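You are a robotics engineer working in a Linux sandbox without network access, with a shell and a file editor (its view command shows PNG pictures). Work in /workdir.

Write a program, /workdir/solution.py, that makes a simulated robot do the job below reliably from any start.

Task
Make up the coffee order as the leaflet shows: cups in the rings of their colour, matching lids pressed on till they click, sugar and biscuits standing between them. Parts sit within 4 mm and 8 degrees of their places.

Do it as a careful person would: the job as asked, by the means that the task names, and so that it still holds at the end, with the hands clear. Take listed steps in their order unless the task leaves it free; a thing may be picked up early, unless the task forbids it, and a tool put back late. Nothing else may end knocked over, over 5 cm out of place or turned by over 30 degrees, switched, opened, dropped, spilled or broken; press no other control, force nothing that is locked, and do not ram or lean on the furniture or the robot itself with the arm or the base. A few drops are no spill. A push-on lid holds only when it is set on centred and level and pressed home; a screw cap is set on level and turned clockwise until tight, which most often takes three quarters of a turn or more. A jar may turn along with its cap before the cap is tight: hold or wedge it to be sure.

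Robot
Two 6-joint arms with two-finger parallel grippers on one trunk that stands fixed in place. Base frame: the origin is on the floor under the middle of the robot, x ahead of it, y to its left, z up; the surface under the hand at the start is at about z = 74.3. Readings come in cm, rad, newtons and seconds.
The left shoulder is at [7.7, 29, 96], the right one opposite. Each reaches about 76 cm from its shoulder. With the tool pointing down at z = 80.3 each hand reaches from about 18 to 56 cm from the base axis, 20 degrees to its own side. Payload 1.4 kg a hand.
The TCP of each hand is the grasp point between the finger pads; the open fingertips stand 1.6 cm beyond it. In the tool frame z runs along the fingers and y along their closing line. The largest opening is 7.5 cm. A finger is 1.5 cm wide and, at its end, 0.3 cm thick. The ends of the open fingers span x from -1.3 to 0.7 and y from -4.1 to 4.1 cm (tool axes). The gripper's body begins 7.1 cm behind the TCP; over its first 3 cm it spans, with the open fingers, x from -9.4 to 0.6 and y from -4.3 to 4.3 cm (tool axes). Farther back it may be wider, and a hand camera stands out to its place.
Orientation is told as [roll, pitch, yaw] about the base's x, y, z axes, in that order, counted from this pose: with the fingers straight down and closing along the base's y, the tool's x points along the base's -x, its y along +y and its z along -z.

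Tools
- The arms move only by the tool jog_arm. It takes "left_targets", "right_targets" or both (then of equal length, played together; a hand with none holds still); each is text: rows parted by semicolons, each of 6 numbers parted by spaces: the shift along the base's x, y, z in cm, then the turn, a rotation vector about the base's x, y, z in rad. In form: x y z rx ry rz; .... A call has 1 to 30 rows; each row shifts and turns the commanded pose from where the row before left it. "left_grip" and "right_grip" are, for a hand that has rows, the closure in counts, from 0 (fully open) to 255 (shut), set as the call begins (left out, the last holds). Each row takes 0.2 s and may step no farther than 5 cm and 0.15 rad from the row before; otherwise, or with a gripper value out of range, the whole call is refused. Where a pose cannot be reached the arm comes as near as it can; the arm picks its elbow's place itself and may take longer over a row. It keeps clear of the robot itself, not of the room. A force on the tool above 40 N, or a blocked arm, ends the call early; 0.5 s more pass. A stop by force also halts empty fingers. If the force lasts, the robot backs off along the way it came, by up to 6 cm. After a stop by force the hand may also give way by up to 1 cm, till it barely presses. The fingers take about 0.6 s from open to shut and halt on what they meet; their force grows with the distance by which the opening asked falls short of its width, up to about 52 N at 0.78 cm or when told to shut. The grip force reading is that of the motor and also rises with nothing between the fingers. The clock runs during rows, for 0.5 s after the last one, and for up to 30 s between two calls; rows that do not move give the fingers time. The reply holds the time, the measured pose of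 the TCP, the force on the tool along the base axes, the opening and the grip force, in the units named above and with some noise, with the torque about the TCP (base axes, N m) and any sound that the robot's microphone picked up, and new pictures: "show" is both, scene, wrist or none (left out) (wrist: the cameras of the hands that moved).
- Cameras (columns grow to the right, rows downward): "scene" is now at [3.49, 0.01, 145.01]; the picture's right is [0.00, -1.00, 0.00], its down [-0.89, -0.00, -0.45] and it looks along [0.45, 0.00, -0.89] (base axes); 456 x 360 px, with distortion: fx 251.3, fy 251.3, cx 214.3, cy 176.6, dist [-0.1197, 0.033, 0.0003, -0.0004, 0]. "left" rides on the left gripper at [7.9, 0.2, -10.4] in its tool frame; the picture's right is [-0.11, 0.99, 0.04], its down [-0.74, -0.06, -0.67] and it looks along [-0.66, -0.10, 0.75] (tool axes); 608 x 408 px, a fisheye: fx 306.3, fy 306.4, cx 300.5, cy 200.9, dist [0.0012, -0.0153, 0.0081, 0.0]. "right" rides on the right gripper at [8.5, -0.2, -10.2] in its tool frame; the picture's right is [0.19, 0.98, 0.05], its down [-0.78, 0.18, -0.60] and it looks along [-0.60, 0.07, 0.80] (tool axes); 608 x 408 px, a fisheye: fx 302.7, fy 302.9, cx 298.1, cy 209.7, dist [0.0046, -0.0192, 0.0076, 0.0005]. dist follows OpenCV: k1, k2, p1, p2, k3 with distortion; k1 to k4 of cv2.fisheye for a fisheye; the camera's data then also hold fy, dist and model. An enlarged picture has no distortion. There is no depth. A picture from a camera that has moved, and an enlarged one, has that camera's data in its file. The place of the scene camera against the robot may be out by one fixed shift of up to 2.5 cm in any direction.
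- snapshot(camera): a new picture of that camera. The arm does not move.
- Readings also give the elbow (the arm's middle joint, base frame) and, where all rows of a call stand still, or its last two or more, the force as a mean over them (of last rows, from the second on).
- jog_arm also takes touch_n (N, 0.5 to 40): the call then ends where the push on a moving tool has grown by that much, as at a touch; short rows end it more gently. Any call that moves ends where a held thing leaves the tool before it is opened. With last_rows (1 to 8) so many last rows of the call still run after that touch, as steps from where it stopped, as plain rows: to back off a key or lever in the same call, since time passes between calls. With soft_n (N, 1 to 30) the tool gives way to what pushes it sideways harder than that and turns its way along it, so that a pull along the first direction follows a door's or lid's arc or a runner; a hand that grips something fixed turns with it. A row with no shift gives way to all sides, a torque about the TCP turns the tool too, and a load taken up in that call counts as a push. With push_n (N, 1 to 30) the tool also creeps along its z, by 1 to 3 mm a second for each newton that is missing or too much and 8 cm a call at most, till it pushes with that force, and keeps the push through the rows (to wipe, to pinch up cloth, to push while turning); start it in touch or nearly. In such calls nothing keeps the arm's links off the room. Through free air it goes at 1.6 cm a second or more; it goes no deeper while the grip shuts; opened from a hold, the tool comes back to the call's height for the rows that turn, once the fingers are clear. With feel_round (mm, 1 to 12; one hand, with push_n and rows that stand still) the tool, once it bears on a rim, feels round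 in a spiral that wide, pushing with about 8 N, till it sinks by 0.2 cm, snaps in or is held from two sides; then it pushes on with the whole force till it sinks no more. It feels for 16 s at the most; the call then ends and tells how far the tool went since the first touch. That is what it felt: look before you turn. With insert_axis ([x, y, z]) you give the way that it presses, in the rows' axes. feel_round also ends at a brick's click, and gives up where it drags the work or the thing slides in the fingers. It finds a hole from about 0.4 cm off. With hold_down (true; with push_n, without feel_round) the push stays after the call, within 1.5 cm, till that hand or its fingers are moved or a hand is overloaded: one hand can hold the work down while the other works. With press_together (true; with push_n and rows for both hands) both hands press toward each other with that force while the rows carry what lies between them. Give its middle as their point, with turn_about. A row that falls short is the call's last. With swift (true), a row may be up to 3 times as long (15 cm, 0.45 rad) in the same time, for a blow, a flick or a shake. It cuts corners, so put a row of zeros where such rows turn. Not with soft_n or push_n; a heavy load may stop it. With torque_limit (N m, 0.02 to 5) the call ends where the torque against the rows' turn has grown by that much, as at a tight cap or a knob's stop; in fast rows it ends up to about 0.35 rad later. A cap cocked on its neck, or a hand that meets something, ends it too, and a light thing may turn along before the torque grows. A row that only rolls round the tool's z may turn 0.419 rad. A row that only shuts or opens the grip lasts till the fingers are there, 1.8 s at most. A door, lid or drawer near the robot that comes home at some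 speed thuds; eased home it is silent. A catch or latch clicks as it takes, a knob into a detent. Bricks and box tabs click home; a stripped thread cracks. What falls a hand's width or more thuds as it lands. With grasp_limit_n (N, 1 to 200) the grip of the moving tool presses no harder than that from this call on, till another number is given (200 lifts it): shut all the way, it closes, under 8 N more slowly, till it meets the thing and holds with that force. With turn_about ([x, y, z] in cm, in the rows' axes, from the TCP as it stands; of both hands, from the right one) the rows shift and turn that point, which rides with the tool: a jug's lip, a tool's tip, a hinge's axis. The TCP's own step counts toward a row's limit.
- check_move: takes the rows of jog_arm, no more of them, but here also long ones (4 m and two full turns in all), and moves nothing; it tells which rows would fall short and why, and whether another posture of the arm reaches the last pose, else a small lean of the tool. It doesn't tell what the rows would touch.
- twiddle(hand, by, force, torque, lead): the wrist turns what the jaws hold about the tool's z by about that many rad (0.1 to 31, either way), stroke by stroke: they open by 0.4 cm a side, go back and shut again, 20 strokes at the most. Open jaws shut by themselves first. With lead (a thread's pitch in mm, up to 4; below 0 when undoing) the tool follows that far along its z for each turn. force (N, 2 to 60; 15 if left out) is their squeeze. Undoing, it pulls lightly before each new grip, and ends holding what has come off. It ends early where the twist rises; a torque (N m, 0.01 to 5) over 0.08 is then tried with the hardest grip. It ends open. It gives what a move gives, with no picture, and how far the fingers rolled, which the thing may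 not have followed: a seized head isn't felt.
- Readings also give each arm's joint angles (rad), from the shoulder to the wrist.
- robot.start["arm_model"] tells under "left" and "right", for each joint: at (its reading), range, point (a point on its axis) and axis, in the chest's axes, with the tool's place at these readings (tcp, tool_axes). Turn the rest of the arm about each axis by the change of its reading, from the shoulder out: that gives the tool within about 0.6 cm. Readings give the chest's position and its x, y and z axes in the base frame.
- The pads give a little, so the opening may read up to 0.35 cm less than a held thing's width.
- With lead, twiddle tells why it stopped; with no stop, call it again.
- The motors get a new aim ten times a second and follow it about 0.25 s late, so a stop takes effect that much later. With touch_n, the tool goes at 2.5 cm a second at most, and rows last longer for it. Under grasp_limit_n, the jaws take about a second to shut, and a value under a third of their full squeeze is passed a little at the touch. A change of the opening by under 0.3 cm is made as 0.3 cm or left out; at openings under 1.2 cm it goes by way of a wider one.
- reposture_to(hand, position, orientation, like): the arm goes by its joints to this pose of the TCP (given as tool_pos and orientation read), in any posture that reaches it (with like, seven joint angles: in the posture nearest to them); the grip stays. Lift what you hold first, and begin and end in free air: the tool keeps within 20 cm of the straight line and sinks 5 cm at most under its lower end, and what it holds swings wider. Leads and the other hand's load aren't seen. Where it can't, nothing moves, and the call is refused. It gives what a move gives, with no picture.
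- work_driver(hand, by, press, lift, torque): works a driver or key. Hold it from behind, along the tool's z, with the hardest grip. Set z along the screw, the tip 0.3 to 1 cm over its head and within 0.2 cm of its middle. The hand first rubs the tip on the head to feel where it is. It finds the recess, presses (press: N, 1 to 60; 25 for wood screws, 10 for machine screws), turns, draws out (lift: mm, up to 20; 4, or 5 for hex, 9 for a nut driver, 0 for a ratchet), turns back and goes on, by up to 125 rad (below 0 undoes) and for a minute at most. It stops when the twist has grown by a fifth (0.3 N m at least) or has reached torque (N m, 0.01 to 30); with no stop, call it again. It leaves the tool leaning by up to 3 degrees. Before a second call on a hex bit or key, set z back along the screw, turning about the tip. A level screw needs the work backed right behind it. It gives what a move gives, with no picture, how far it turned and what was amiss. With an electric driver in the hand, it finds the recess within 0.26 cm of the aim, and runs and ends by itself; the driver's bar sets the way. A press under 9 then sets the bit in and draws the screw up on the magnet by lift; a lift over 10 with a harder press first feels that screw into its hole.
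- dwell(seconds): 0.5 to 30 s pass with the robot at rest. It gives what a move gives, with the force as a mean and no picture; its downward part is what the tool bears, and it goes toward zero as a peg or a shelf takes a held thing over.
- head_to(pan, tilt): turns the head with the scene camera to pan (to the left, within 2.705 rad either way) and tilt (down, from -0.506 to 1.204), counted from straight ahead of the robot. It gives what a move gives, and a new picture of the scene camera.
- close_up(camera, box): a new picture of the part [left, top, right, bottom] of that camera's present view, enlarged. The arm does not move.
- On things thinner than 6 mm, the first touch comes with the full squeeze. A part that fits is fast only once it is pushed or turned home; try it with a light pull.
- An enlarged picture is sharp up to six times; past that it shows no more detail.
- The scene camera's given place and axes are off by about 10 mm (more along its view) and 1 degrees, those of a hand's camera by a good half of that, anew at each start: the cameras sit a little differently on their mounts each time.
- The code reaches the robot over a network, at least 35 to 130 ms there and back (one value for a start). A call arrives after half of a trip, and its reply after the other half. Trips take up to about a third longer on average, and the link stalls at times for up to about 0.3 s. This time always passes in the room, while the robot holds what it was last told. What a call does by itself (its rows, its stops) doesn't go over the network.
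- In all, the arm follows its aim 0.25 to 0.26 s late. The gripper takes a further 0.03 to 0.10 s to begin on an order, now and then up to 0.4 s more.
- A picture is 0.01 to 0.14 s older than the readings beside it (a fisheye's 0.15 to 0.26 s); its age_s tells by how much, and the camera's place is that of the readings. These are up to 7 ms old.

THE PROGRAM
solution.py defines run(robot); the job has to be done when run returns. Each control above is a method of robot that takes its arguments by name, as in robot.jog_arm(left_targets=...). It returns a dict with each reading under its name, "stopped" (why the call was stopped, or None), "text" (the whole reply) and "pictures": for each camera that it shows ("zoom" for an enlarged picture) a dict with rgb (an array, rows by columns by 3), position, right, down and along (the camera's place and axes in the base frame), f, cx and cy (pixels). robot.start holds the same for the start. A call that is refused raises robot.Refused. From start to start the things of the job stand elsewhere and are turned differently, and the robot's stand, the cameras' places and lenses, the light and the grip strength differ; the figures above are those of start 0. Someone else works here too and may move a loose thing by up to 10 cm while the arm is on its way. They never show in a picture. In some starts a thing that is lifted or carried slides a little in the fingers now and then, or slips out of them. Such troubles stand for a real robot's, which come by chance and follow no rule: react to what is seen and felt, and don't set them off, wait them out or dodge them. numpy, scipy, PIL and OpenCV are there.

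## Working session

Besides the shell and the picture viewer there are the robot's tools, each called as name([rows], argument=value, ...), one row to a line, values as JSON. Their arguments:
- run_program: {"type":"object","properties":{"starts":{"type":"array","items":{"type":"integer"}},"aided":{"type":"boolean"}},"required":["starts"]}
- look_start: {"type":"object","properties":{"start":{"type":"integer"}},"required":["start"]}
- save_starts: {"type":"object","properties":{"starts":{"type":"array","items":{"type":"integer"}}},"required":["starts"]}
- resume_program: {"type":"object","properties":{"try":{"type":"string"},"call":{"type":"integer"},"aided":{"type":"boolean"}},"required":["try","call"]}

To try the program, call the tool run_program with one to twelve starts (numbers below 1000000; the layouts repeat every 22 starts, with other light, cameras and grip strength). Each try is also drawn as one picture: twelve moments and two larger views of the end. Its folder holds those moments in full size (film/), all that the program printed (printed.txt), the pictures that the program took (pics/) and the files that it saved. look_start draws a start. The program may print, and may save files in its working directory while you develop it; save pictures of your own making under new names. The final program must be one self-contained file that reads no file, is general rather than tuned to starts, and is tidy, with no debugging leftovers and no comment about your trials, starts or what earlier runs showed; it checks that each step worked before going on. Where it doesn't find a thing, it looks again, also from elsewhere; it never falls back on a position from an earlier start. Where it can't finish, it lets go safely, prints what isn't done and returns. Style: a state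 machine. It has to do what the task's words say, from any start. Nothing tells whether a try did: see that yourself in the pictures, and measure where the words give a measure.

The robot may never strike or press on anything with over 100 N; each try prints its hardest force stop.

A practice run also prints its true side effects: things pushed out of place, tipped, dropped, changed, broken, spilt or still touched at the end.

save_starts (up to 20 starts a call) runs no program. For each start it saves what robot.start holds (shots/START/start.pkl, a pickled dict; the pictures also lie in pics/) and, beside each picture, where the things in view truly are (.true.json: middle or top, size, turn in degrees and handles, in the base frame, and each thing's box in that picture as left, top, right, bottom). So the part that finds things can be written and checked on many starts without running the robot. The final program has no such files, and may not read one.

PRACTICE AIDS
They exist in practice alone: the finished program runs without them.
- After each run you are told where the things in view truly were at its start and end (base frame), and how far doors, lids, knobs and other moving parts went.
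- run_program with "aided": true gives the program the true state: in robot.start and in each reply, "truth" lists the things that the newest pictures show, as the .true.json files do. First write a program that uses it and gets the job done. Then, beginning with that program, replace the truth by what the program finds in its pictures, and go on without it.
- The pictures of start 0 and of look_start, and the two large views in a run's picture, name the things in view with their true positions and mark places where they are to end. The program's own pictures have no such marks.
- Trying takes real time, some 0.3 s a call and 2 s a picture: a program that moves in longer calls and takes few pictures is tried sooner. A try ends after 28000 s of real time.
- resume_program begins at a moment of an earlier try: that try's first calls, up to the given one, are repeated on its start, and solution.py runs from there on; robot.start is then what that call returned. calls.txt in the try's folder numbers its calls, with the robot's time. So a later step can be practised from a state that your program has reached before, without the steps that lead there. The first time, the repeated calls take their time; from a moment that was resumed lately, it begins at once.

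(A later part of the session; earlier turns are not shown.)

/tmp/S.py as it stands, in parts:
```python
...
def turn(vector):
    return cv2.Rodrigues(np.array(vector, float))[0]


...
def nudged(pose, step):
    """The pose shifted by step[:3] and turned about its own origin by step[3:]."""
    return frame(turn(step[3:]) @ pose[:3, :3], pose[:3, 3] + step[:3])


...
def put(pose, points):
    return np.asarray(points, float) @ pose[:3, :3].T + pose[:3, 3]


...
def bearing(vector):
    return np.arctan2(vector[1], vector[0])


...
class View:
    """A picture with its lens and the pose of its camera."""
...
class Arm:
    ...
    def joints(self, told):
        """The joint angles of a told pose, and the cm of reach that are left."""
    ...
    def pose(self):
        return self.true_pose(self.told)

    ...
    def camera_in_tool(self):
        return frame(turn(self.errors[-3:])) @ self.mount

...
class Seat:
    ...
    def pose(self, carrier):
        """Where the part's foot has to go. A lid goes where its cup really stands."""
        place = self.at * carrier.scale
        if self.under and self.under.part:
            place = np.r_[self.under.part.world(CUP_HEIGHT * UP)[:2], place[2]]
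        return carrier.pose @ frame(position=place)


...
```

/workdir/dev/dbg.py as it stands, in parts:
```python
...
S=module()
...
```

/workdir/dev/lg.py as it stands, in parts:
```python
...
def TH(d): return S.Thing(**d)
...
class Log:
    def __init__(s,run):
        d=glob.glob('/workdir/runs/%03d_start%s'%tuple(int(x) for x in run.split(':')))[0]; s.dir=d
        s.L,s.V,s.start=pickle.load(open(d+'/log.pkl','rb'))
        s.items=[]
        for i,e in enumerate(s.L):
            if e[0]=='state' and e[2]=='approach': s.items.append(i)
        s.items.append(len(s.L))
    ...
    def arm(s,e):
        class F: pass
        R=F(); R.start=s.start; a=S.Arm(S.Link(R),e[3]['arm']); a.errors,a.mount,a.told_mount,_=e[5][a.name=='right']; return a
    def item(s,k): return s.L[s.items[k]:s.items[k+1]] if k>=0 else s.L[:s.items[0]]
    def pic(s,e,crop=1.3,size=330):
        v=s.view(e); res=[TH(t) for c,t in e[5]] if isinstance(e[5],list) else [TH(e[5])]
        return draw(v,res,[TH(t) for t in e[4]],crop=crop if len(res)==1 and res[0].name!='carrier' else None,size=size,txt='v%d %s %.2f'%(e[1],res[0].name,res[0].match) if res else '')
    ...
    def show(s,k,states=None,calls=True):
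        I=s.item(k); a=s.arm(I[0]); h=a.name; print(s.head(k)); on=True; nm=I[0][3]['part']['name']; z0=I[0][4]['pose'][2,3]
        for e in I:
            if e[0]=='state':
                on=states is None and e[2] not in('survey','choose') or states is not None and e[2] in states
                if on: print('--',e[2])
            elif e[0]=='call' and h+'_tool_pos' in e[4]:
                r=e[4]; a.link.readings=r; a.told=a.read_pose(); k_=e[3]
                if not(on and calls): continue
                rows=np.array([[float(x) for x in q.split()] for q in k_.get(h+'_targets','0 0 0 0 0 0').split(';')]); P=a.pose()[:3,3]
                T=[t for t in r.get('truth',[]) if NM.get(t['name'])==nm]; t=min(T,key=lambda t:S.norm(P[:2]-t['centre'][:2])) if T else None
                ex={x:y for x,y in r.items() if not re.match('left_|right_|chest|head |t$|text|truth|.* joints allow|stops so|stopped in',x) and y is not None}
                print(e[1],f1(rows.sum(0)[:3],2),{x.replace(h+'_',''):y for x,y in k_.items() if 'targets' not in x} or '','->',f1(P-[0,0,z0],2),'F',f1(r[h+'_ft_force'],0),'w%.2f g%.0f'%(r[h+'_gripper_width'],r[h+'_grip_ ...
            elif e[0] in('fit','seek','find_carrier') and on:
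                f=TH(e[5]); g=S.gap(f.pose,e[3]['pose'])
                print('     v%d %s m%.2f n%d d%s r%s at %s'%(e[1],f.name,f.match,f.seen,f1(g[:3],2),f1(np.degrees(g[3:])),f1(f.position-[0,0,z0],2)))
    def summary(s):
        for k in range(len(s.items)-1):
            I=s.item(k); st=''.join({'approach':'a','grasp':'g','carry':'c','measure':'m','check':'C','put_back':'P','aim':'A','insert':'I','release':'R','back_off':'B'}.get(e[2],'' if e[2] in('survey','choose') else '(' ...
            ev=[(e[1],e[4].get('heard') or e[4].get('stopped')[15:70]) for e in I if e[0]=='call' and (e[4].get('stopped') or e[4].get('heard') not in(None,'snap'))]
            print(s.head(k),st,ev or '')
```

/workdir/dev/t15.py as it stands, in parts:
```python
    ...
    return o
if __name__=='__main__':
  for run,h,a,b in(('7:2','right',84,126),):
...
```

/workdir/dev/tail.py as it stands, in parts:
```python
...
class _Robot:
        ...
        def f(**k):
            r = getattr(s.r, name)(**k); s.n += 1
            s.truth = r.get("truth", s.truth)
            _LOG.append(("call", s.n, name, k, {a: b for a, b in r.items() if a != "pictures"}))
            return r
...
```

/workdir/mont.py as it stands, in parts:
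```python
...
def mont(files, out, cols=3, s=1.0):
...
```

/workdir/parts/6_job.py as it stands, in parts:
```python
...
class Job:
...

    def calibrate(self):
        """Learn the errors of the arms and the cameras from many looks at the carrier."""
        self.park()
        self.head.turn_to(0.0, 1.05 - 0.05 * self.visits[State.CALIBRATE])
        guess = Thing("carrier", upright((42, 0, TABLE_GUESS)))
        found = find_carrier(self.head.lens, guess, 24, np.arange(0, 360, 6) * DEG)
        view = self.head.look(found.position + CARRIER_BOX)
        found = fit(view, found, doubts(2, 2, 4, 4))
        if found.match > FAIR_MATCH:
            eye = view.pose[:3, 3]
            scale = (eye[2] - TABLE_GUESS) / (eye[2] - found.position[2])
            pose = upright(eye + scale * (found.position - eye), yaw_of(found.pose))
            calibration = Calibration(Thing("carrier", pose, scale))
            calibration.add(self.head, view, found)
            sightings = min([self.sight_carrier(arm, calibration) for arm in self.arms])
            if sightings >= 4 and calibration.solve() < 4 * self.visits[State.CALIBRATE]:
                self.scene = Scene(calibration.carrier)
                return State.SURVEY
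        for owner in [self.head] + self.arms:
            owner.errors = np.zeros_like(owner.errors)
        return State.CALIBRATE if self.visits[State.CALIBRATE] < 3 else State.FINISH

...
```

run_program(starts=[22,23,24,25,26,28], aided=true)

```text
start 22: the program ran to its end; ended at 898 s after 702 calls; force stops 0; side effects: none; picture: runs/012_start22/film.png
truly, at the start (base frame, cm): cup carrier middle [36.4, -2.5, 75.8], turned -16.0 degrees; black piccolo cup middle [26.2, 21.5, 77.4], turned -111.0 degrees; black piccolo cup middle [38.2, 18.6, 77.4], turned -131.0 degrees; white piccolo cup middle [30.1, -21.4, 77.4], turned -76.0 degrees; white piccolo cup middle [40.7, -23.2, 77.4], turned -111.0 degrees; wrapped biscuit middle [55.5, 23.0, 78.6], turned 103.0 degrees; sugar stick middle [54.1, 29.0, 78.7]; wrapped biscuit middle [54.0, -27.8, 78.6], turned 73.0 degrees; sugar stick middle [53.1, -33.9, 78.7]; black piccolo lid middle [34.5, 34.2, 75.1], turned -78.0 degrees; black piccolo lid middle [45.3, 30.6, 75.1], turned -50.0 degrees; white piccolo lid middle [25.1, -34.5, 75.1], turned -20.0 degrees; white piccolo lid middle [36.5, -37.2, 75.1], turned 7.0 degrees; sugar caddy middle [54.8, 25.8, 75.6], turned -77.0 degrees; sugar caddy middle [53.6, -30.7, 75.6], turned -99.0 degrees; leaflet middle [67.3, -2.8, 87.7], turned -99.0 degrees
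truly, at the end (base frame, cm): cup carrier middle [36.6, -2.6, 75.8], turned -16.0 degrees; black piccolo cup middle [27.8, -5.0, 77.9], turned -111.0 degrees; black piccolo cup middle [30.3, 4.0, 77.9], turned -171.0 degrees; white piccolo cup middle [43.1, -9.2, 77.9], turned -91.0 degrees; white piccolo cup middle [45.5, -0.2, 77.9], turned -85.0 degrees; wrapped biscuit middle [35.0, -8.6, 78.4], turned -16.0 degrees; sugar stick middle [37.0, -0.7, 78.5]; wrapped biscuit middle [38.3, 3.4, 78.4], turned 164.0 degrees; sugar stick middle [52.9, -33.9, 78.7]; black piccolo lid middle [27.8, -5.0, 81.3], turned -147.0 degrees; black piccolo lid middle [30.3, 4.0, 81.3], turned -98.0 degrees; white piccolo lid middle [43.1, -9.2, 81.3], turned 81.0 degrees; white piccolo lid middle [45.5, -0.2, 81.3], turned 56.0 degrees
Not done: sugar stick
calls 702 views 280 real 1138 cpu 54

start 23: the program ran to its end; ended at 898 s after 660 calls; force stops 0; side effects: none; picture: runs/012_start23/film.png
truly, at the start (base frame, cm): cup carrier middle [46.8, 9.0, 74.6], turned -96.0 degrees; black piccolo cup middle [32.0, 23.4, 76.1], turned -79.0 degrees; black piccolo cup middle [46.7, 28.8, 76.1], turned -94.0 degrees; white piccolo cup middle [32.3, -15.5, 76.1], turned -87.0 degrees; white piccolo cup middle [39.5, -18.3, 76.1], turned -111.0 degrees; wrapped biscuit middle [60.5, 31.5, 77.1], turned 132.0 degrees; sugar stick middle [56.6, 35.7, 77.2]; wrapped biscuit middle [61.7, -10.7, 77.1], turned 96.0 degrees; sugar stick middle [62.3, -16.3, 77.2]; black piccolo lid middle [32.7, 36.3, 73.9], turned -48.0 degrees; black piccolo lid middle [46.5, 38.6, 73.9], turned -71.0 degrees; white piccolo lid middle [40.4, -27.8, 73.9], turned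 -25.0 degrees; white piccolo lid middle [50.1, -28.4, 73.9], turned 67.0 degrees
truly, at the end (base frame, cm): cup carrier middle [47.0, 9.1, 74.6], turned -95.0 degrees; black piccolo cup middle [43.4, 16.8, 76.4], turned -73.0 degrees; black piccolo cup middle [52.0, 15.9, 76.4], turned -108.0 degrees; white piccolo cup middle [50.8, 1.4, 76.4], turned -60.0 degrees; white piccolo cup middle [41.9, 2.1, 76.4], turned -87.0 degrees; wrapped biscuit middle [52.9, 8.5, 76.9], turned 85.0 degrees; sugar stick middle [56.6, 35.6, 77.2]; wrapped biscuit middle [41.0, 9.6, 76.9], turned 85.0 degrees; sugar stick middle [62.3, -16.3, 77.2]; black piccolo lid middle [43.4, 16.8, 79.7], turned -94.0 degrees; black piccolo lid middle [52.0, 15.9, 79.7], turned -101.0 degrees; white piccolo lid middle [50.8, 1.4, 79.7], turned 7.0 degrees; white piccolo lid middle [41.9, 2.1, 79.7], turned 107.0 degrees
Not done: sugar stick, sugar stick
calls 660 views 266 real 1070 cpu 57

start 24: the program ran to its end; ended at 806 s after 639 calls; force stops 0; side effects: none; picture: runs/012_start24/film.png
truly, at the start (base frame, cm): cup carrier middle [41.7, 6.3, 74.6], turned 90.0 degrees; black piccolo cup middle [30.7, 27.8, 76.1], turned 67.0 degrees; black piccolo cup middle [45.8, 25.5, 76.1], turned -69.0 degrees; white piccolo cup middle [40.6, -13.7, 76.1], turned -80.0 degrees; white piccolo cup middle [49.0, -13.6, 76.1], turned -92.0 degrees; wrapped biscuit middle [58.5, 28.5, 77.1], turned 115.0 degrees; sugar stick middle [56.2, 33.6, 77.2]; wrapped biscuit middle [63.5, -13.1, 77.1], turned 89.0 degrees; sugar stick middle [63.3, -18.7, 77.2]; black piccolo lid middle [33.1, 39.9, 74.0], turned -65.0 degrees; black piccolo lid middle [51.1,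 45.0, 74.0], turned -62.0 degrees; white piccolo lid middle [40.9, -24.9, 74.0], turned -52.0 degrees; white piccolo lid middle [55.6, -27.4, 74.0], turned 100.0 degrees; sugar caddy middle [57.4, 30.9, 74.4], turned -65.0 degrees
truly, at the end (base frame, cm): cup carrier middle [41.9, 6.4, 74.6], turned 90.0 degrees; black piccolo cup middle [46.4, -1.0, 76.5], turned 69.0 degrees; black piccolo cup middle [37.7, -1.0, 76.5], turned -108.0 degrees; white piccolo cup middle [37.8, 13.6, 76.5], turned -57.0 degrees; white piccolo cup middle [46.3, 13.7, 76.5], turned -65.0 degrees; wrapped biscuit middle [47.6, 6.3, 76.9], turned 90.0 degrees; sugar stick middle [39.7, 6.6, 76.8]; wrapped biscuit middle [36.1, 6.3, 76.9], turned 90.0 degrees; sugar stick middle [41.3, 4.6, 76.5]; black piccolo lid middle [46.4, -1.0, 79.6], turned -134.0 degrees; black piccolo lid middle [37.7, -1.0, 79.6], turned -125.0 degrees; white piccolo lid middle [37.8, 13.6, 79.6], turned -5.0 degrees; white piccolo lid middle [46.3, 13.7, 79.6], turned 144.0 degrees
The order is made up.
calls 639 views 255 real 1062 cpu 49

start 25: the program ran to its end; ended at 792 s after 640 calls; force stops 0; side effects: none; picture: runs/012_start25/film.png
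truly, at the start (base frame, cm): cup carrier middle [42.6, 0.1, 75.3], turned -175.0 degrees; black piccolo cup middle [36.1, 23.3, 76.8], turned -85.0 degrees; black piccolo cup middle [59.6, 15.6, 76.8], turned -60.0 degrees; white piccolo cup middle [31.6, -16.5, 76.8], turned -106.0 degrees; white piccolo cup middle [43.8, -19.2, 76.8], turned -37.0 degrees; wrapped biscuit middle [64.9, 26.1, 77.9], turned 86.0 degrees; sugar stick middle [65.1, 31.8, 78.0]; wrapped biscuit middle [66.2, -17.5, 77.9], turned 66.0 degrees; sugar stick middle [63.8, -22.7, 78.0]; black piccolo lid middle [41.4, 37.2, 74.6], turned 138.0 degrees; black piccolo lid middle [50.1, 27.3, 74.6], turned -92.0 degrees; white piccolo lid middle [39.4, -34.4, 74.6], turned -22.0 degrees; white piccolo lid middle [56.0, -32.3, 74.6], turned 60.0 degrees; sugar caddy middle [65.0, 28.8, 75.1], turned -92.0 degrees
truly, at the end (base frame, cm): cup carrier middle [42.8, 0.1, 75.3], turned -176.0 degrees; black piccolo cup middle [49.8, 5.0, 77.2], turned -104.0 degrees; black piccolo cup middle [50.6, -3.8, 77.2], turned -83.0 degrees; white piccolo cup middle [35.2, 3.8, 77.2], turned -86.0 degrees; white piccolo cup middle [35.8, -4.7, 77.2], turned -26.0 degrees; wrapped biscuit middle [42.3, 6.1, 77.7], turned 4.0 degrees; sugar stick middle [43.0, -1.8, 77.8]; wrapped biscuit middle [43.2, -5.9, 77.7], turned -175.0 degrees; sugar stick middle [40.3, -0.1, 77.3]; black piccolo lid middle [49.8, 5.0, 80.5], turned 96.0 degrees; black piccolo lid middle [50.6, -3.8, 80.5], turned -126.0 degrees; white piccolo lid middle [35.2, 3.8, 80.5], turned 37.0 degrees; white piccolo lid middle [35.8, -4.7, 80.5], turned 104.0 degrees
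The order is made up.
calls 640 views 260 real 1053 cpu 52

start 26: the program ran to its end; ended at 986 s after 772 calls; force stops 0; side effects: none; picture: runs/012_start26/film.png
truly, at the start (base frame, cm): cup carrier middle [33.3, 2.5, 75.9], turned -115.0 degrees; black piccolo cup middle [31.3, 21.9, 77.5], turned -101.0 degrees; black piccolo cup middle [39.0, 22.6, 77.5], turned -105.0 degrees; white piccolo cup middle [24.7, -18.9, 77.5], turned 180.0 degrees; white piccolo cup middle [49.6, -16.5, 77.5], turned -111.0 degrees; wrapped biscuit middle [52.6, 22.5, 78.6], turned 108.0 degrees; sugar stick middle [50.6, 28.1, 78.7]; wrapped biscuit middle [52.8, -26.4, 78.6], turned 111.0 degrees; sugar stick middle [54.8, -31.9, 78.7]; black piccolo lid middle [31.3, 34.6, 75.2], turned -51.0 degrees; black piccolo lid middle [42.8, 34.0, 75.2], turned -155.0 degrees; white piccolo lid middle [23.8, -35.2, 75.2], turned 24.0 degrees; white piccolo lid middle [38.3, -27.7, 75.2], turned -6.0 degrees; sugar caddy middle [53.8, -29.0, 75.7], turned -69.0 degrees; leaflet middle [66.1, -1.1, 86.8], turned -88.0 degrees
truly, at the end (base frame, cm): cup carrier middle [33.7, 2.6, 75.9], turned -115.0 degrees; black piccolo cup middle [32.9, 11.6, 77.9], turned -106.0 degrees; black piccolo cup middle [41.3, 7.6, 77.9], turned -125.0 degrees; white piccolo cup middle [26.1, -2.4, 77.9], turned -170.0 degrees; white piccolo cup middle [34.6, -6.2, 77.9], turned -88.0 degrees; wrapped biscuit middle [28.1, 5.2, 78.4], turned 64.0 degrees; sugar stick middle [35.5, 1.8, 78.5]; wrapped biscuit middle [34.3, -29.9, 78.0], turned 89.0 degrees; sugar stick middle [31.8, 3.4, 78.5]; black piccolo lid middle [32.9, 11.6, 81.3], turned -119.0 degrees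; black piccolo lid middle [41.3, 7.6, 81.3], turned 168.0 degrees; white piccolo lid middle [26.1, -2.4, 81.3], turned 154.0 degrees; white piccolo lid middle [34.6, -6.2, 81.3], turned 30.0 degrees
Not done: biscuit
calls 772 views 308 real 1291 cpu 51

start 28: the program ran to its end; ended at 808 s after 635 calls; force stops 0; side effects: none; picture: runs/012_start28/film.png
truly, at the start (base frame, cm): cup carrier middle [49.8, -3.7, 74.7], turned -97.0 degrees; black piccolo cup middle [42.2, 21.2, 76.2], turned -87.0 degrees; black piccolo cup middle [52.1, 15.0, 76.2], turned -85.0 degrees; white piccolo cup middle [29.6, -19.4, 76.2], turned -100.0 degrees; white piccolo cup middle [46.8, -23.7, 76.2], turned 148.0 degrees; wrapped biscuit middle [62.6, 19.8, 77.3], turned 110.0 degrees; sugar stick middle [61.1, 25.3, 77.4]; wrapped biscuit middle [55.3, -30.6, 77.3], turned 98.0 degrees; sugar stick middle [56.1, -36.2, 77.4]; black piccolo lid middle [34.2, 27.5, 74.1], turned -53.0 degrees; black piccolo lid middle [53.1, 26.7, 74.1], turned -155.0 degrees; white piccolo lid middle [32.8, -30.2, 74.1], turned -38.0 degrees; white piccolo lid middle [45.0, -37.1, 74.1], turned 50.0 degrees; sugar caddy middle [55.7, -33.3, 74.5], turned -82.0 degrees; leaflet middle [75.2, -9.1, 87.3], turned -89.0 degrees
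truly, at the end (base frame, cm): cup carrier middle [50.1, -3.8, 74.7], turned -97.0 degrees; black piccolo cup middle [55.4, 3.0, 76.6], turned -102.0 degrees; black piccolo cup middle [46.9, 4.0, 76.6], turned -101.0 degrees; white piccolo cup middle [45.1, -10.5, 76.6], turned -123.0 degrees; white piccolo cup middle [53.6, -11.7, 76.6], turned 160.0 degrees; wrapped biscuit middle [44.3, -3.1, 77.1], turned 83.0 degrees; sugar stick middle [52.2, -4.1, 77.2]; wrapped biscuit middle [55.9, -4.5, 77.1], turned 83.0 degrees; sugar stick middle [51.3, -2.1, 76.7]; black piccolo lid middle [46.9, 4.0, 79.8], turned -81.0 degrees; black piccolo lid middle [55.4, 3.0, 79.8], turned -179.0 degrees; white piccolo lid middle [45.1, -10.5, 79.8], turned -24.0 degrees; white piccolo lid middle [53.6, -11.7, 79.8], turned 81.0 degrees
The order is made up.
calls 635 views 255 real 1066 cpu 47
```

```bash
cd /workdir/dev && export OMP_NUM_THREADS=1 && cat > sm.py <<'E'
from lg import *
import sys
AB={'approach':'a','grasp':'g','carry':'c','measure':'m','check':'C','put_back':'P','aim':'A','insert':'I','release':'R','back_off':'B','survey':'','choose':'','search':'(S)','finish':''}
run=sys.argv[1]
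for d in sorted(glob.glob('/workdir/runs/%03d_start*'%int(run))):
    s=d.split('start')[-1]; g=Log(run+':'+s); o=[]
    for k in range(len(g.items)-1):
        I=g.item(k); st=''.join(AB.get(e[2],'('+e[2]+')') for e in I if e[0]=='state'); nm=I[0][3]['part']['name']
        ev=[(e[1],e[4].get('heard') or re.sub(r'.*hand\): ','',e[4].get('stopped'))[:22]) for e in I if e[0]=='call' and (e[4].get('stopped') or e[4].get('heard') not in(None,'snap'))]
        if st!='agcmAIRC' or ev: o.append('#%d %s %s %s'%(k,nm,st,ev or ''))
    print(s,'cal%d'%sum(e[0]=='state' and e[2]=='calibrate' for e in g.L),' | '.join(o))
E
python3 sm.py 12; python3 - <<'E'
from lg import *
g=Log('12:24'); g.show(8)
E
```

```text
22 cal1 #8 sugar stick agcmAAIRC  | #9 sugar stick agB  | #10 sugar stick aB(S)  | #11 sugar stick aB(S)  | #12 sugar stick aB(S)(S)  | #14 biscuit agcmAImAIRC 
23 cal1 #4 white lid agcmAAIRC  | #8 sugar stick agB  | #9 sugar stick aB  | #10 sugar stick aB  | #11 sugar stick aB  | #12 sugar stick agB  | #13 sugar stick aB(S)(S)  | #14 biscuit agcmAImAAIRC 
24 cal1 #7 black lid agcmAAIRC  | #11 biscuit agcmAAAIRC 
25 cal1 #0 white cup aB  | #5 white lid agcmAAIRC  | #6 black lid agcmAIRC [(298, 'the held thing left th')] | #10 sugar stick agcmAAIRC  | #11 biscuit agcmAAIRC 
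26 cal1 #6 black lid agcmAIRC [(340, 'the held thing left th')] | #7 black lid agcmAAIRC  | #11 biscuit agcmAImAImAAImAImAImAIPcmAIR(S)(S) 
28 cal1 #5 white lid agcmAAIRC  | #8 sugar stick agcmAAIRC  | #10 biscuit agcmAAIRC 
#8 call 432 sugar stick left merit 2.0 lean 20 at [55.5 33.8] hd 4 -> [39.4 6.8] hd -35
-- approach
433 [35.39 -14.69 -13.30] {'grip': 165} -> [55.53 33.92 13.59] F [-3 -0 0] w2.70 g0 T[56.2 33.6 77.2] 
434 [0.00 -0.00 -0.89]  -> [55.61 33.91 12.95] F [-0 -0 0] w2.70 g0 T[56.2 33.6 77.2] 
     v173 sugar stick m0.67 n43 d[0.36 -0.06 0.03] r[-0.0 0.0 0.0] at [56.08 33.79 0.48]
436 [0.24 -0.15 -1.98]  -> [55.84 33.90 11.03] F [1 -0 1] w2.70 g0 T[56.2 33.6 77.2] 
     v174 sugar stick m0.69 n44 d[-0.02 -0.04 0.03] r[-0.0 0.0 0.0] at [56.06 33.75 0.49]
438 [-0.00 -0.15 -1.05]  -> [55.80 33.68 9.86] F [-0 0 -0] w2.70 g0 T[56.2 33.6 77.2] 
     v175 sugar stick m0.63 n41 d[-0.01 0.03 0.04] r[-0.0 0.0 -0.0] at [56.06 33.78 0.50]
440 [-0.01 0.43 -0.47]  -> [55.83 33.90 9.38] F [1 0 0] w2.70 g0 T[56.2 33.6 77.2] 
-- grasp
441 [0.00 -0.01 -1.00]  -> [55.75 33.91 8.39] F [2 -1 0] w2.70 g0 T[56.2 33.6 77.2] 
442 [0.00 -0.01 -1.00]  -> [55.81 33.97 7.47] F [0 0 0] w2.70 g0 T[56.2 33.6 77.2] 
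443 [0.00 -0.01 -1.00]  -> [55.80 33.99 6.44] F [0 0 0] w2.70 g0 T[56.2 33.6 77.2] 
444 [0.00 -0.00 -0.18]  -> [55.84 33.99 6.37] F [0 0 1] w2.70 g0 T[56.2 33.6 77.2] 
445 [0.00 -0.00 -0.15]  -> [55.79 33.97 6.21] F [-0 1 1] w2.70 g0 T[56.2 33.6 77.2] 
446 [0.00 0.00 0.00] {'grasp_limit_n': 200, 'grip': 223} -> [55.72 33.95 5.99] F [-2 0 -0] w0.84 g0 T[56.2 33.6 77.2] 
447 [0.11 0.02 9.02]  -> [55.76 33.96 14.35] F [4 0 1] w0.84 g0 T[56.5 33.6 85.2] 
     v176 sugar stick m0.65 n35 d[0.40 0.02 -0.01] r[-1.5 -2.3 0.0] at [56.43 33.95 8.65]
     v176 sugar stick m0.67 n37 d[0.83 0.09 -0.46] r[0.8 -7.9 0.0] at [56.87 34.02 8.20]
-- carry
449 [-17.01 -28.21 -0.06]  -> [39.15 6.69 14.64] F [-1 2 -0] w0.84 g1 T[39.8 6.3 85.6] 
-- measure
     v177 sugar stick m0.67 n36 d[0.03 -0.10 -0.05] r[-1.0 -0.7 0.0] at [39.69 6.42 8.88]
     v177 sugar stick m0.45 n26 d[0.51 -0.37 -0.70] r[-1.2 -4.0 -0.2] at [40.17 6.15 8.23]
     v178 carrier m0.97 n105 d[-0.34 0.52 -0.16] r[0.2 0.0 0.7] at [41.16 7.18 -0.16]
     v179 carrier m0.96 n192 d[0.07 -0.06 -0.02] r[-0.0 0.0 0.0] at [41.57 6.60 -0.02]
     v180 sugar stick m0.00 n0 d[0.00 0.00 0.00] r[0.0 0.0 0.0] at [39.69 6.42 8.88]
-- aim
454 [0.06 0.08 -0.81]  -> [39.15 6.68 14.00] F [-0 2 -0] w0.84 g0 T[39.8 6.3 85.0] 
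     v181 carrier m0.98 n193 d[0.03 -0.04 -0.06] r[0.0 -0.0 0.1] at [41.53 6.62 -0.06]
456 [0.15 0.19 -2.97]  -> [39.39 6.78 11.31] F [-0 -0 1] w0.84 g0 T[39.9 6.2 82.3] 
     v182 carrier m0.99 n189 d[0.10 0.20 0.01] r[-0.0 -0.1 0.3] at [41.63 6.82 -0.05]
458 [-0.07 0.21 -1.46]  -> [39.28 6.97 9.82] F [-1 -0 1] w0.84 g0 T[39.8 6.4 80.8] 
     v183 carrier m0.97 n186 d[-0.03 -0.00 0.03] r[-0.0 0.0 0.3] at [41.60 6.82 -0.02]
460 [-0.21 -0.24 -0.63]  -> [39.04 6.97 9.01] F [-1 0 1] w0.84 g0 T[39.7 6.6 80.0] 
     v184 carrier m0.98 n184 d[-0.10 -0.15 -0.03] r[-0.1 -0.1 -0.0] at [41.50 6.66 -0.06]
462 [0.04 -0.21 -0.14]  -> [39.19 6.73 8.93] F [0 0 0] w0.84 g0 T[39.8 6.3 79.9] 
     v185 carrier m0.97 n177 d[-0.04 0.02 0.02] r[-0.1 0.0 0.1] at [41.46 6.68 -0.04]
-- insert
464 [0.11 0.27 -0.37]  -> [39.20 6.87 8.61] F [-0 0 0] w0.84 g0 T[39.8 6.3 79.6] 
465 [-0.01 -0.02 -0.50]  -> [39.24 6.86 8.13] F [0 0 0] w0.84 g0 T[39.8 6.4 79.3] 
466 [-0.01 -0.01 -0.50]  -> [39.26 6.83 7.65] F [-1 1 1] w0.84 g0 T[39.8 6.4 79.1] 
467 [-0.01 -0.01 -0.50]  -> [39.27 6.85 7.27] F [1 -1 0] w0.84 g1 T[39.7 6.4 78.9] 
468 [-0.01 -0.01 -0.50]  -> [39.24 6.85 6.83] F [-0 1 2] w0.85 g0 T[39.6 6.5 78.8] 
469 [-0.01 -0.01 -0.50]  -> [39.21 6.83 6.45] F [-0 0 2] w0.85 g1 T[39.6 6.5 78.5] 
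470 [-0.00 -0.00 -0.17]  -> [39.25 6.84 6.06] F [0 0 1] w0.85 g1 T[39.6 6.5 78.1] 
-- release
471 [0.00 0.00 0.00] {'grip': 165} -> [39.15 6.83 5.83] F [-2 0 0] w2.65 g0 T[39.7 6.5 76.8] 
472 [0.21 0.02 5.53]  -> [39.21 6.88 11.00] F [-1 1 -2] w2.65 g0 T[39.7 6.5 76.8] 
-- check
     v186 carrier m0.99 n180 d[0.09 0.09 0.01] r[-0.0 -0.0 0.2] at [41.59 6.74 0.01]
     v187 sugar stick m0.14 n8 d[0.82 -0.35 0.05] r[5.9 5.3 -0.0] at [40.48 6.39 0.43]
475 [0.00 0.03 2.99]  -> [39.27 6.90 13.70] F [-0 0 -2] w2.65 g0 T[39.7 6.5 76.8] 
```

```bash
cd /workdir/dev && export OMP_NUM_THREADS=1 && python3 - <<'E'
from lg import *
g=Log('12:24')
ims=[g.pic(e,size=380,crop=(1.3 if e[1]!=180 else None)) for e in g.L if e[0] in('fit','seek') and (e[1] in (175,178,180,187) or e[0]=='fit' and e[1] in (176,177,185))]
mont(ims,'/workdir/v/a.png',4)
E
```

```text
(no output)
```

View /workdir/v/a.png

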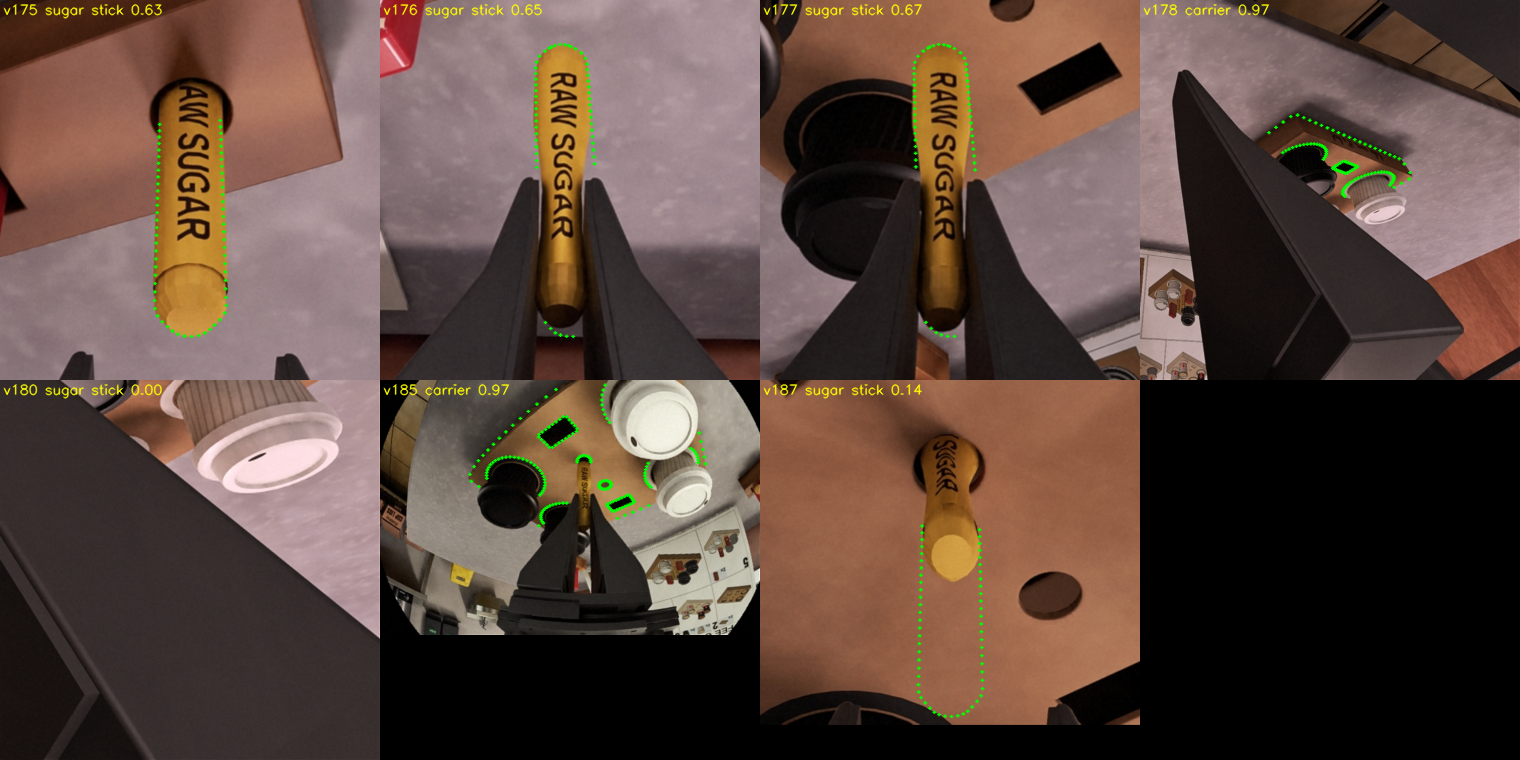

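```bash
cd /workdir/dev && export OMP_NUM_THREADS=1 && python3 - <<'E'
from lg import *
g=Log('12:24')
for e in g.item(8):
    if e[0]=='call' and e[1] in (445,446,447,462,470,472):
        T=[t for t in e[4]['truth'] if 'stick' in t['name']]; P=np.array(e[4]['left_tool_pos']); t=min(T,key=lambda t:S.norm(P-t['centre'])); print(e[1],{k:v for k,v in t.items() if k not in('name','box','boxes')})
for r in ['12:%d'%s for s in (22,23,24,25,26,28)]:
    g=Log(r)
    for k in range(len(g.items)-1):
        I=g.item(k); p=I[0][3]
        if 'stick' not in p['part']['name']: continue
        h=p['arm']; o='%s #%d s%.2f lean %.0f '%(r,k,p['part']['scale'],np.degrees(np.arccos(-p['grasp'][2,2])))
        for e in I:
            if e[0]=='state' and e[2]=='survey': break
            if e[0] in('seek','fit') and 'stick' in e[5]['name']: o+=' v%d:%.2f'%(e[1],e[5]['match'])
            if e[0]=='call' and 'grasp_limit_n' in e[3]: o+=' ask %.2f w %.2f'%(7.5*(1-e[3][h+'_grip']/255),e[4][h+'_gripper_width'])
        print(o)
E
```

```text
445 {'centre': [56.2, 33.6, 77.2], 'corners': [[55.9, 34.1, 80.7], [55.9, 33.0, 80.7], [56.5, 33.0, 73.8], [56.5, 34.1, 73.8]], 'top_z': 80.7}
446 {'centre': [56.2, 33.6, 77.2], 'corners': [[55.8, 34.1, 76.1], [55.9, 33.0, 76.1], [56.5, 33.1, 75.0], [56.5, 34.1, 73.8]], 'top_z': 80.6}
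447 {'centre': [56.5, 33.6, 85.2], 'corners': [[55.9, 34.0, 88.5], [55.9, 33.2, 88.5], [57.1, 33.1, 81.8], [57.1, 34.2, 81.8]], 'top_z': 88.6}
462 {'centre': [39.8, 6.3, 79.9], 'corners': [[40.0, 6.9, 78.8], [39.2, 6.1, 83.2], [39.9, 5.7, 76.5], [40.6, 6.5, 76.5]], 'top_z': 83.3}
470 {'centre': [39.6, 6.5, 78.1], 'corners': [[39.1, 7.3, 81.2], [38.5, 6.6, 81.2], [39.9, 5.5, 75.3], [40.7, 6.2, 75.1]], 'top_z': 81.4}
472 {'centre': [39.7, 6.5, 76.8], 'corners': [[39.0, 7.4, 79.9], [38.6, 6.7, 79.9], [40.4, 5.7, 74.1], [41.0, 6.4, 73.9]], 'top_z': 80.1}
12:22 #8 s1.02 lean 20  v169:0.77 v170:0.69 v171:0.84 ask 1.03 w 1.03 v172:0.91 v172:0.94 v173:0.93 v173:0.95 v176:0.00 v188:0.28
12:22 #9 s1.02 lean 20  v192:0.72 v193:0.69 v194:0.73 ask 1.03 w 1.01 v195:0.02 v195:0.37
12:22 #10 s1.02 lean 20  v199:0.34
12:22 #11 s1.02 lean 20  v209:0.27
12:22 #12 s1.02 lean 50  v219:0.31
12:23 #8 s0.94 lean 20  v173:0.77 v174:0.80 v175:0.75 ask 0.97 w 1.03 v176:0.00 v176:0.43
12:23 #9 s0.94 lean 20  v180:0.33
12:23 #10 s0.94 lean 20  v184:0.32
12:23 #11 s0.94 lean 34  v188:0.54 v189:0.45
12:23 #12 s0.94 lean 34  v193:0.52 v194:0.50 v195:0.61 ask 0.97 w 0.97 v196:0.37 v196:0.25
12:23 #13 s0.94 lean 34  v200:0.40
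12:24 #8 s0.92 lean 20  v173:0.67 v174:0.69 v175:0.63 ask 0.94 w 0.84 v176:0.65 v176:0.67 v177:0.67 v177:0.45 v180:0.00 v187:0.14
12:24 #9 s0.92 lean 34  v191:0.87 v192:0.98 v193:0.98 ask 0.94 w 0.91 v194:0.72 v194:0.93 v195:0.71 v195:0.69 v198:0.00 v205:0.00
12:25 #9 s0.95 lean 34  v178:0.66 v179:0.66 v180:0.72 ask 0.97 w 1.01 v181:0.94 v181:0.87 v182:0.99 v182:0.71 v185:0.00 v192:0.83
12:25 #10 s0.95 lean 38  v196:0.72 v197:0.75 v198:0.75 ask 0.97 w 1.01 v199:0.90 v199:0.74 v200:0.86 v200:0.80 v203:0.00 v215:0.07
12:26 #8 s1.00 lean 20  v175:0.77 v176:0.71 v177:0.72 ask 1.03 w 1.00 v178:0.84 v178:0.85 v179:0.85 v179:0.86 v182:0.00 v189:0.53
12:26 #9 s1.00 lean 20  v193:0.79 v194:0.78 v195:0.78 ask 1.03 w 1.05 v196:0.84 v196:0.87 v197:0.77 v197:0.81 v200:0.00 v207:0.79
12:28 #8 s0.94 lean 20  v173:0.74 v174:0.80 v175:0.77 ask 0.97 w 0.99 v176:0.85 v176:0.87 v177:0.80 v177:0.81 v180:0.00 v192:0.21
12:28 #9 s0.94 lean 30  v196:0.81 v197:0.84 v198:0.80 ask 0.97 w 0.99 v199:0.97 v199:0.89 v200:0.94 v200:0.70 v203:0.00 v210:0.95
```

```bash
cd /workdir/dev && export OMP_NUM_THREADS=1 && python3 - <<'E'
from lg import *
ims=[]
for r,ids in (('12:22',(194,195,199,172,188)),('12:23',(175,180,195,196,200)),('12:25',(198,199,215,181,192))):
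    g=Log(r)
    for i in ids:
        e=[e for e in g.L if e[0] in('fit','seek') and e[1]==i][0]; ims.append(g.pic(e,size=300,crop=1.3))
mont(ims,'/workdir/v/a.png',5)
g=Log('12:22'); g.show(9,states=['grasp']); g=Log('12:23'); g.show(8,states=['grasp'])
E
```

```text
#9 call 483 sugar stick right merit 1.9 lean 20 at [52.6 -32.9] hd -4 -> [35.5 -4.0] hd 53
-- grasp
492 [0.01 -0.00 -1.00]  -> [52.65 -32.80 9.29] F [-1 -1 1] w2.76 g0 T[53.1 -33.9 78.7] 
493 [0.01 -0.00 -1.00]  -> [52.64 -32.77 8.26] F [-2 0 -0] w2.76 g0 T[53.1 -33.9 78.7] 
494 [0.01 -0.00 -1.00]  -> [52.72 -32.83 7.38] F [-1 -1 1] w2.76 g0 T[53.1 -33.9 78.7] 
495 [0.01 -0.00 -0.68]  -> [52.65 -32.76 6.60] F [-0 0 1] w2.76 g0 T[53.1 -33.9 78.7] 
496 [0.00 0.00 0.00] {'grasp_limit_n': 200, 'grip': 220} -> [52.62 -32.77 6.40] F [1 0 0] w1.01 g0 T[53.1 -33.9 78.7] 
497 [0.05 0.02 9.84]  -> [52.69 -32.84 15.62] F [-1 1 -1] w1.01 g0 T[53.2 -33.9 78.7] 
     v195 sugar stick m0.02 n1 d[-0.00 -0.01 -0.00] r[0.1 -0.0 -0.0] at [52.87 -32.86 9.50]
     v195 sugar stick m0.37 n31 d[-1.44 0.37 -2.91] r[2.1 -25.6 -0.8] at [51.44 -32.48 6.59]
#8 call 425 sugar stick left merit 2.0 lean 20 at [56.3 36.0] hd 7 -> [48.8 9.4] hd -26
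-- grasp
434 [0.01 -0.01 -1.00]  -> [56.65 36.17 8.62] F [0 0 1] w2.70 g0 T[56.6 35.7 77.2] 
435 [0.01 -0.01 -1.00]  -> [56.67 36.21 7.60] F [-0 -0 0] w2.70 g0 T[56.6 35.7 77.2] 
436 [0.01 -0.01 -1.00]  -> [56.63 36.17 6.56] F [-0 0 1] w2.70 g0 T[56.6 35.7 77.2] 
437 [0.00 -0.00 -0.20]  -> [56.67 36.13 6.36] F [-0 -0 -0] w2.70 g0 T[56.6 35.7 77.2] 
438 [0.00 0.00 0.00] {'grasp_limit_n': 200, 'grip': 222} -> [56.59 36.11 6.09] F [-2 -0 1] w1.03 g0 T[56.6 35.6 77.2] 
439 [0.05 0.03 9.23]  -> [56.71 36.14 14.71] F [3 -0 -0] w1.03 g0 T[56.7 35.7 77.2] 
     v176 sugar stick m0.00 n0 d[0.00 0.00 0.00] r[0.0 0.0 0.0] at [56.75 36.13 8.86]
     v176 sugar stick m0.43 n38 d[-0.73 -0.22 -3.41] r[1.2 -25.0 0.4] at [56.02 35.91 5.45]
```

View /workdir/v/a.png

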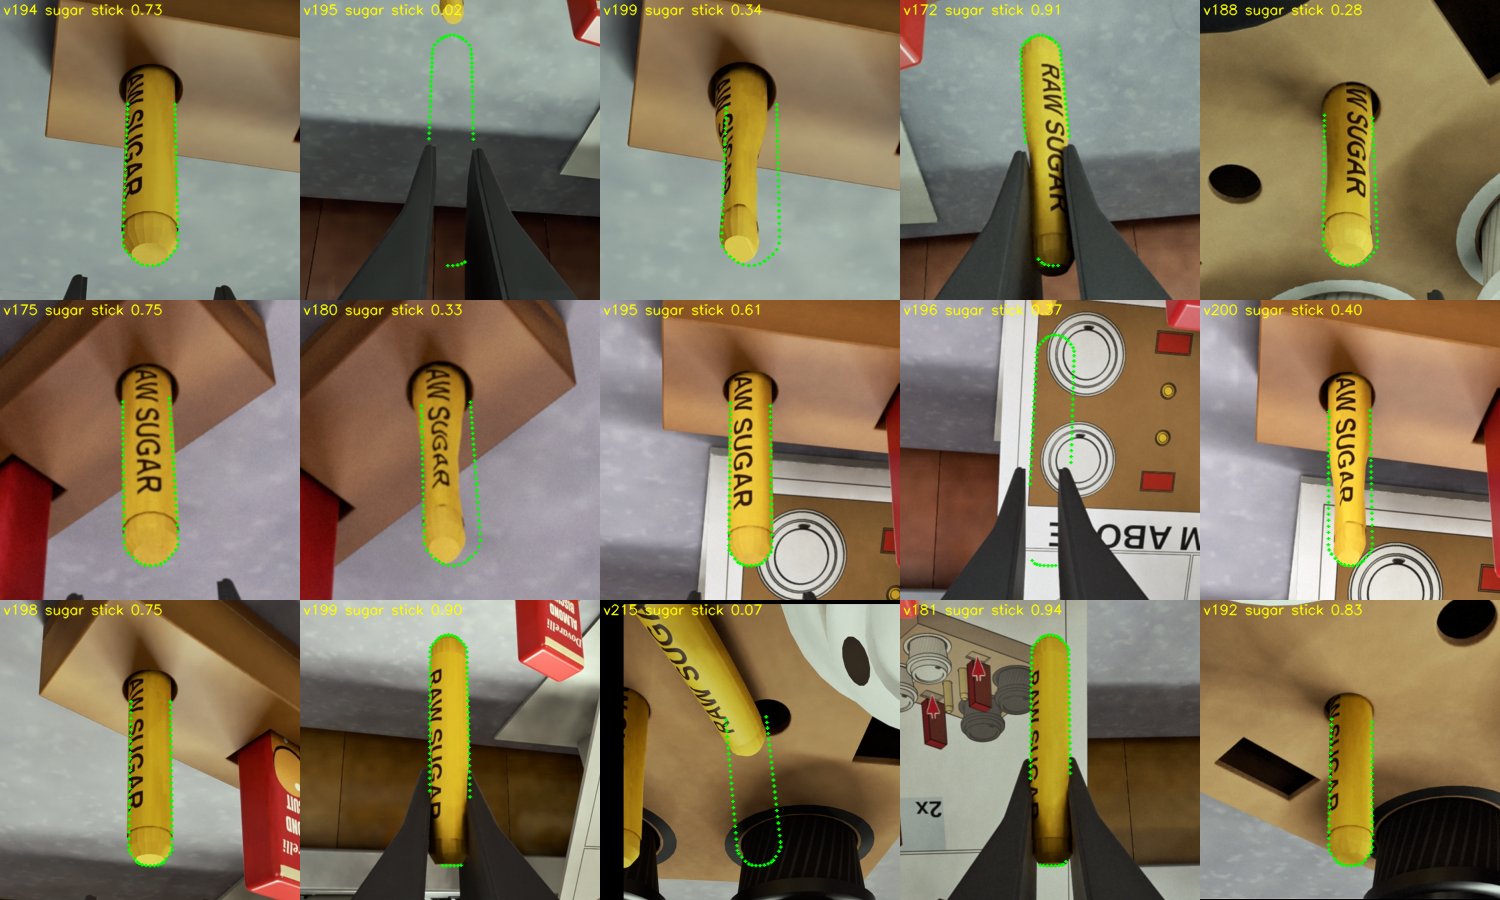

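```bash
cd /workdir/dev && export OMP_NUM_THREADS=1 && cat > t36.py <<'E'
from lg import *
import sys
def strides(runs):
  D=[]
  for r in runs:
    g=Log(r)
    for k in range(len(g.items)-1):
        I=g.item(k); a=g.arm(I[0]); h=a.name; car=TH(I[0][4]); st=None; prev=None; cmd=np.zeros(6); seq=[]
        for e in I:
            if e[0]=='state':
                st=e[2]
                if st=='insert': break
            elif e[0]=='call' and h+'_targets' in e[3]:
                cmd=cmd+np.array([[float(x) for x in q.split()] for q in e[3][h+'_targets'].split(';')]).sum(0)
            elif e[0]=='fit' and e[5]['name']=='carrier' and st in('aim','measure') and g.V[e[1]][1].get('model')=='fisheye':
                told=S.View(g.V[e[1]][1]).told@S.inv(a.told_mount); T=e[2]@S.inv(a.camera_in_tool()); true=car.pose@S.inv(e[5]['pose'])@T
                Q=S.turn([0,0,S.bearing(T[:3,3]-a.shoulder)]); pt=(-1.5,0,5)
                if prev is not None:
                    seq.append(dict(run=r,k=k,kind=I[0][3]['part']['name'].split()[-1],cmd=(cmd[:3]+np.cross(cmd[3:],T[:3,:3]@pt))@Q,true=(S.put(true,pt)-S.put(prev[0],pt))@Q,read=(S.put(T,pt)-S.put(prev[1],pt))@Q,rot=np.degrees(cmd[3:]@Q),
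                       qc=1000*(a.joints(S.nudged(prev[2],cmd))[0]-a.joints(prev[2])[0]),qr=1000*(a.joints(told)[0]-a.joints(prev[2])[0]),qt=1000*(a.joints(true)[0]-a.joints(prev[0])[0])))
                prev=(true,T,told); cmd=np.zeros(6)
        if seq: D.append(seq)
  return D
if __name__=='__main__':
  D=strides(['12:%d'%s for s in (22,23,24,25,26,28)]); pickle.dump(D,open('/tmp/t36.pkl','wb'))
  for seq in D[::5]:
    print(seq[0]['run'],seq[0]['kind'][:3],'lat',' '.join('%+.2f>%+.2f(%+.2f)'%(s['cmd'][1],s['true'][1],s['read'][1]) for s in seq[:5]),' rad',' '.join('%+.2f>%+.2f'%(s['cmd'][0],s['true'][0]) for s in seq[:5]))
  for j in range(6):
    best=[]
    for w in np.arange(0,8,.5):
        E=[]
        for seq in D:
            def sim(l):
                o=[]
                for s in seq:
                    n=np.clip(l+s['qc'][j],-w,w); o.append(s['qt'][j]-(s['qc'][j]-(n-l))); l=n
                return o
            E+=min((sim(l) for l in (-w,w)),key=S.norm)[1:]
        best.append((np.sqrt(np.mean(np.square(E))),w))
    print(j,'w0 %.2f'%best[0][0],'best %.2f at %.1f'%min(best),'true-read %.2f'%np.std([s['qt'][j]-s['qr'][j] for q in D for s in q]))
E
python3 t36.py
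```

```text
12:22 cup lat +0.03>-0.09(-0.08) -0.04>-0.08(-0.07) +0.33>+0.06(+0.25) -0.07>-0.00(-0.00) +0.01>+0.01(-0.01)  rad -0.04>+0.10 -0.15>-0.22 +0.08>+0.08 -0.04>-0.05 +0.02>+0.00
12:22 lid lat -0.17>-0.06(-0.03) +0.11>+0.10(+0.06) -0.42>-0.10(-0.22) +0.33>-0.05(+0.12) +0.14>+0.00(+0.04)  rad +0.06>+0.06 -0.04>-0.08 +0.03>+0.08 -0.03>-0.14 +0.24>+0.07
12:22 bis lat +0.26>+0.10(+0.14) +0.01>-0.02(+0.00) +0.28>-0.01(+0.21) +0.12>+0.04(+0.04) +0.04>-0.01(+0.04)  rad +0.16>-0.16 +0.07>+0.38 -0.20>-0.21 -0.01>-0.12 +0.15>+0.05
12:23 lid lat -0.22>-0.02(-0.08) -0.07>-0.00(-0.11) -0.11>+0.04(-0.04) -0.04>-0.02(-0.01) -0.03>+0.00(-0.02)  rad -0.13>-0.24 +0.25>+0.07 -0.22>+0.05 -0.06>+0.01 -0.06>-0.20
12:23 bis lat -0.33>+0.02(-0.18) +0.04>-0.00(-0.02) -0.04>-0.06(-0.09) +0.10>-0.03(+0.08) +0.11>+0.02(+0.02)  rad -0.07>-0.06 -0.02>+0.01 -0.04>-0.01 -0.03>-0.14 +0.32>+0.20
12:24 lid lat -0.26>-0.08(-0.09) -0.17>-0.00(-0.20) -0.13>-0.03(-0.06) +0.02>-0.01(-0.01) +0.36>-0.09(+0.20)  rad -0.19>-0.37 +0.10>+0.06 +0.03>+0.05 -0.01>+0.10 -0.11>-0.14
12:24 sti lat -0.34>+0.05(-0.17) -0.04>-0.08(-0.08) +0.26>+0.05(+0.17) +0.01>-0.01(-0.00) -0.03>-0.14(-0.05)  rad +0.03>-0.05 -0.09>+0.12 -0.01>-0.02 -0.01>-0.04 +0.03>-0.03
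12:25 cup lat -0.02>-0.16(-0.12) +0.29>-0.00(+0.17) +0.09>+0.00(+0.06) +0.04>+0.00(+0.05) +0.04>+0.00(+0.00)  rad -0.00>-0.06 +0.17>+0.18 -0.11>-0.16 +0.04>-0.03 +0.17>+0.10
12:25 lid lat -0.20>+0.04(-0.05) -0.29>-0.21(-0.28) +0.46>+0.05(+0.25) -0.03>+0.02(+0.01) +0.05>+0.12(+0.09)  rad -0.14>-0.15 -0.03>-0.08 +0.07>+0.09 -0.04>+0.07 -0.10>-0.05
12:26 cup lat -0.23>-0.10(-0.12) -0.21>-0.01(-0.16) +0.00>-0.19(-0.17) +0.33>+0.18(+0.31) -0.27>+0.02(-0.16)  rad -0.45>-0.37 +0.06>+0.04 +0.01>-0.02 +0.01>+0.05 -0.05>-0.11
12:26 lid lat +0.40>+0.41(+0.42) -0.26>+0.00(-0.13) -0.07>-0.01(-0.03) -0.03>-0.05(-0.06) +0.15>-0.00(+0.13)  rad -0.02>+0.12 -0.16>-0.20 +0.03>-0.02 +0.05>+0.08 +0.09>-0.05
12:26 bis lat +0.16>-0.19(-0.01) +0.14>+0.34(+0.32) -0.45>-0.17(-0.34) +0.07>-0.12(-0.02) +0.21>+0.09(+0.06)  rad -0.07>-0.16 -0.22>+0.18 -0.16>-0.20 +0.02>-0.18 +0.44>+0.21
12:28 cup lat -0.27>-0.38(-0.36) +0.57>+0.13(+0.38) -0.05>+0.00(-0.01) -0.04>+0.00(-0.02) -0.07>-0.10(-0.12)  rad -0.05>-0.15 -0.04>+0.09 -0.10>-0.18 +0.28>+0.23 -0.35>-0.16
12:28 sti lat -0.04>+0.09(+0.09) +0.00>+0.09(+0.11) -0.29>-0.12(-0.17) +0.04>+0.12(+0.00) -0.07>+0.04(+0.01)  rad +0.06>+0.13 +0.05>+0.14 -0.03>+0.06 -0.41>-0.50 +0.45>+0.39
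0 w0 4.82 best 1.60 at 4.0 true-read 2.54
1 w0 5.11 best 4.33 at 3.5 true-read 1.63
2 w0 7.14 best 6.95 at 2.0 true-read 2.88
3 w0 6.62 best 6.48 at 2.0 true-read 2.30
4 w0 4.83 best 2.53 at 3.5 true-read 1.24
5 w0 4.24 best 2.83 at 2.5 true-read 0.98
```

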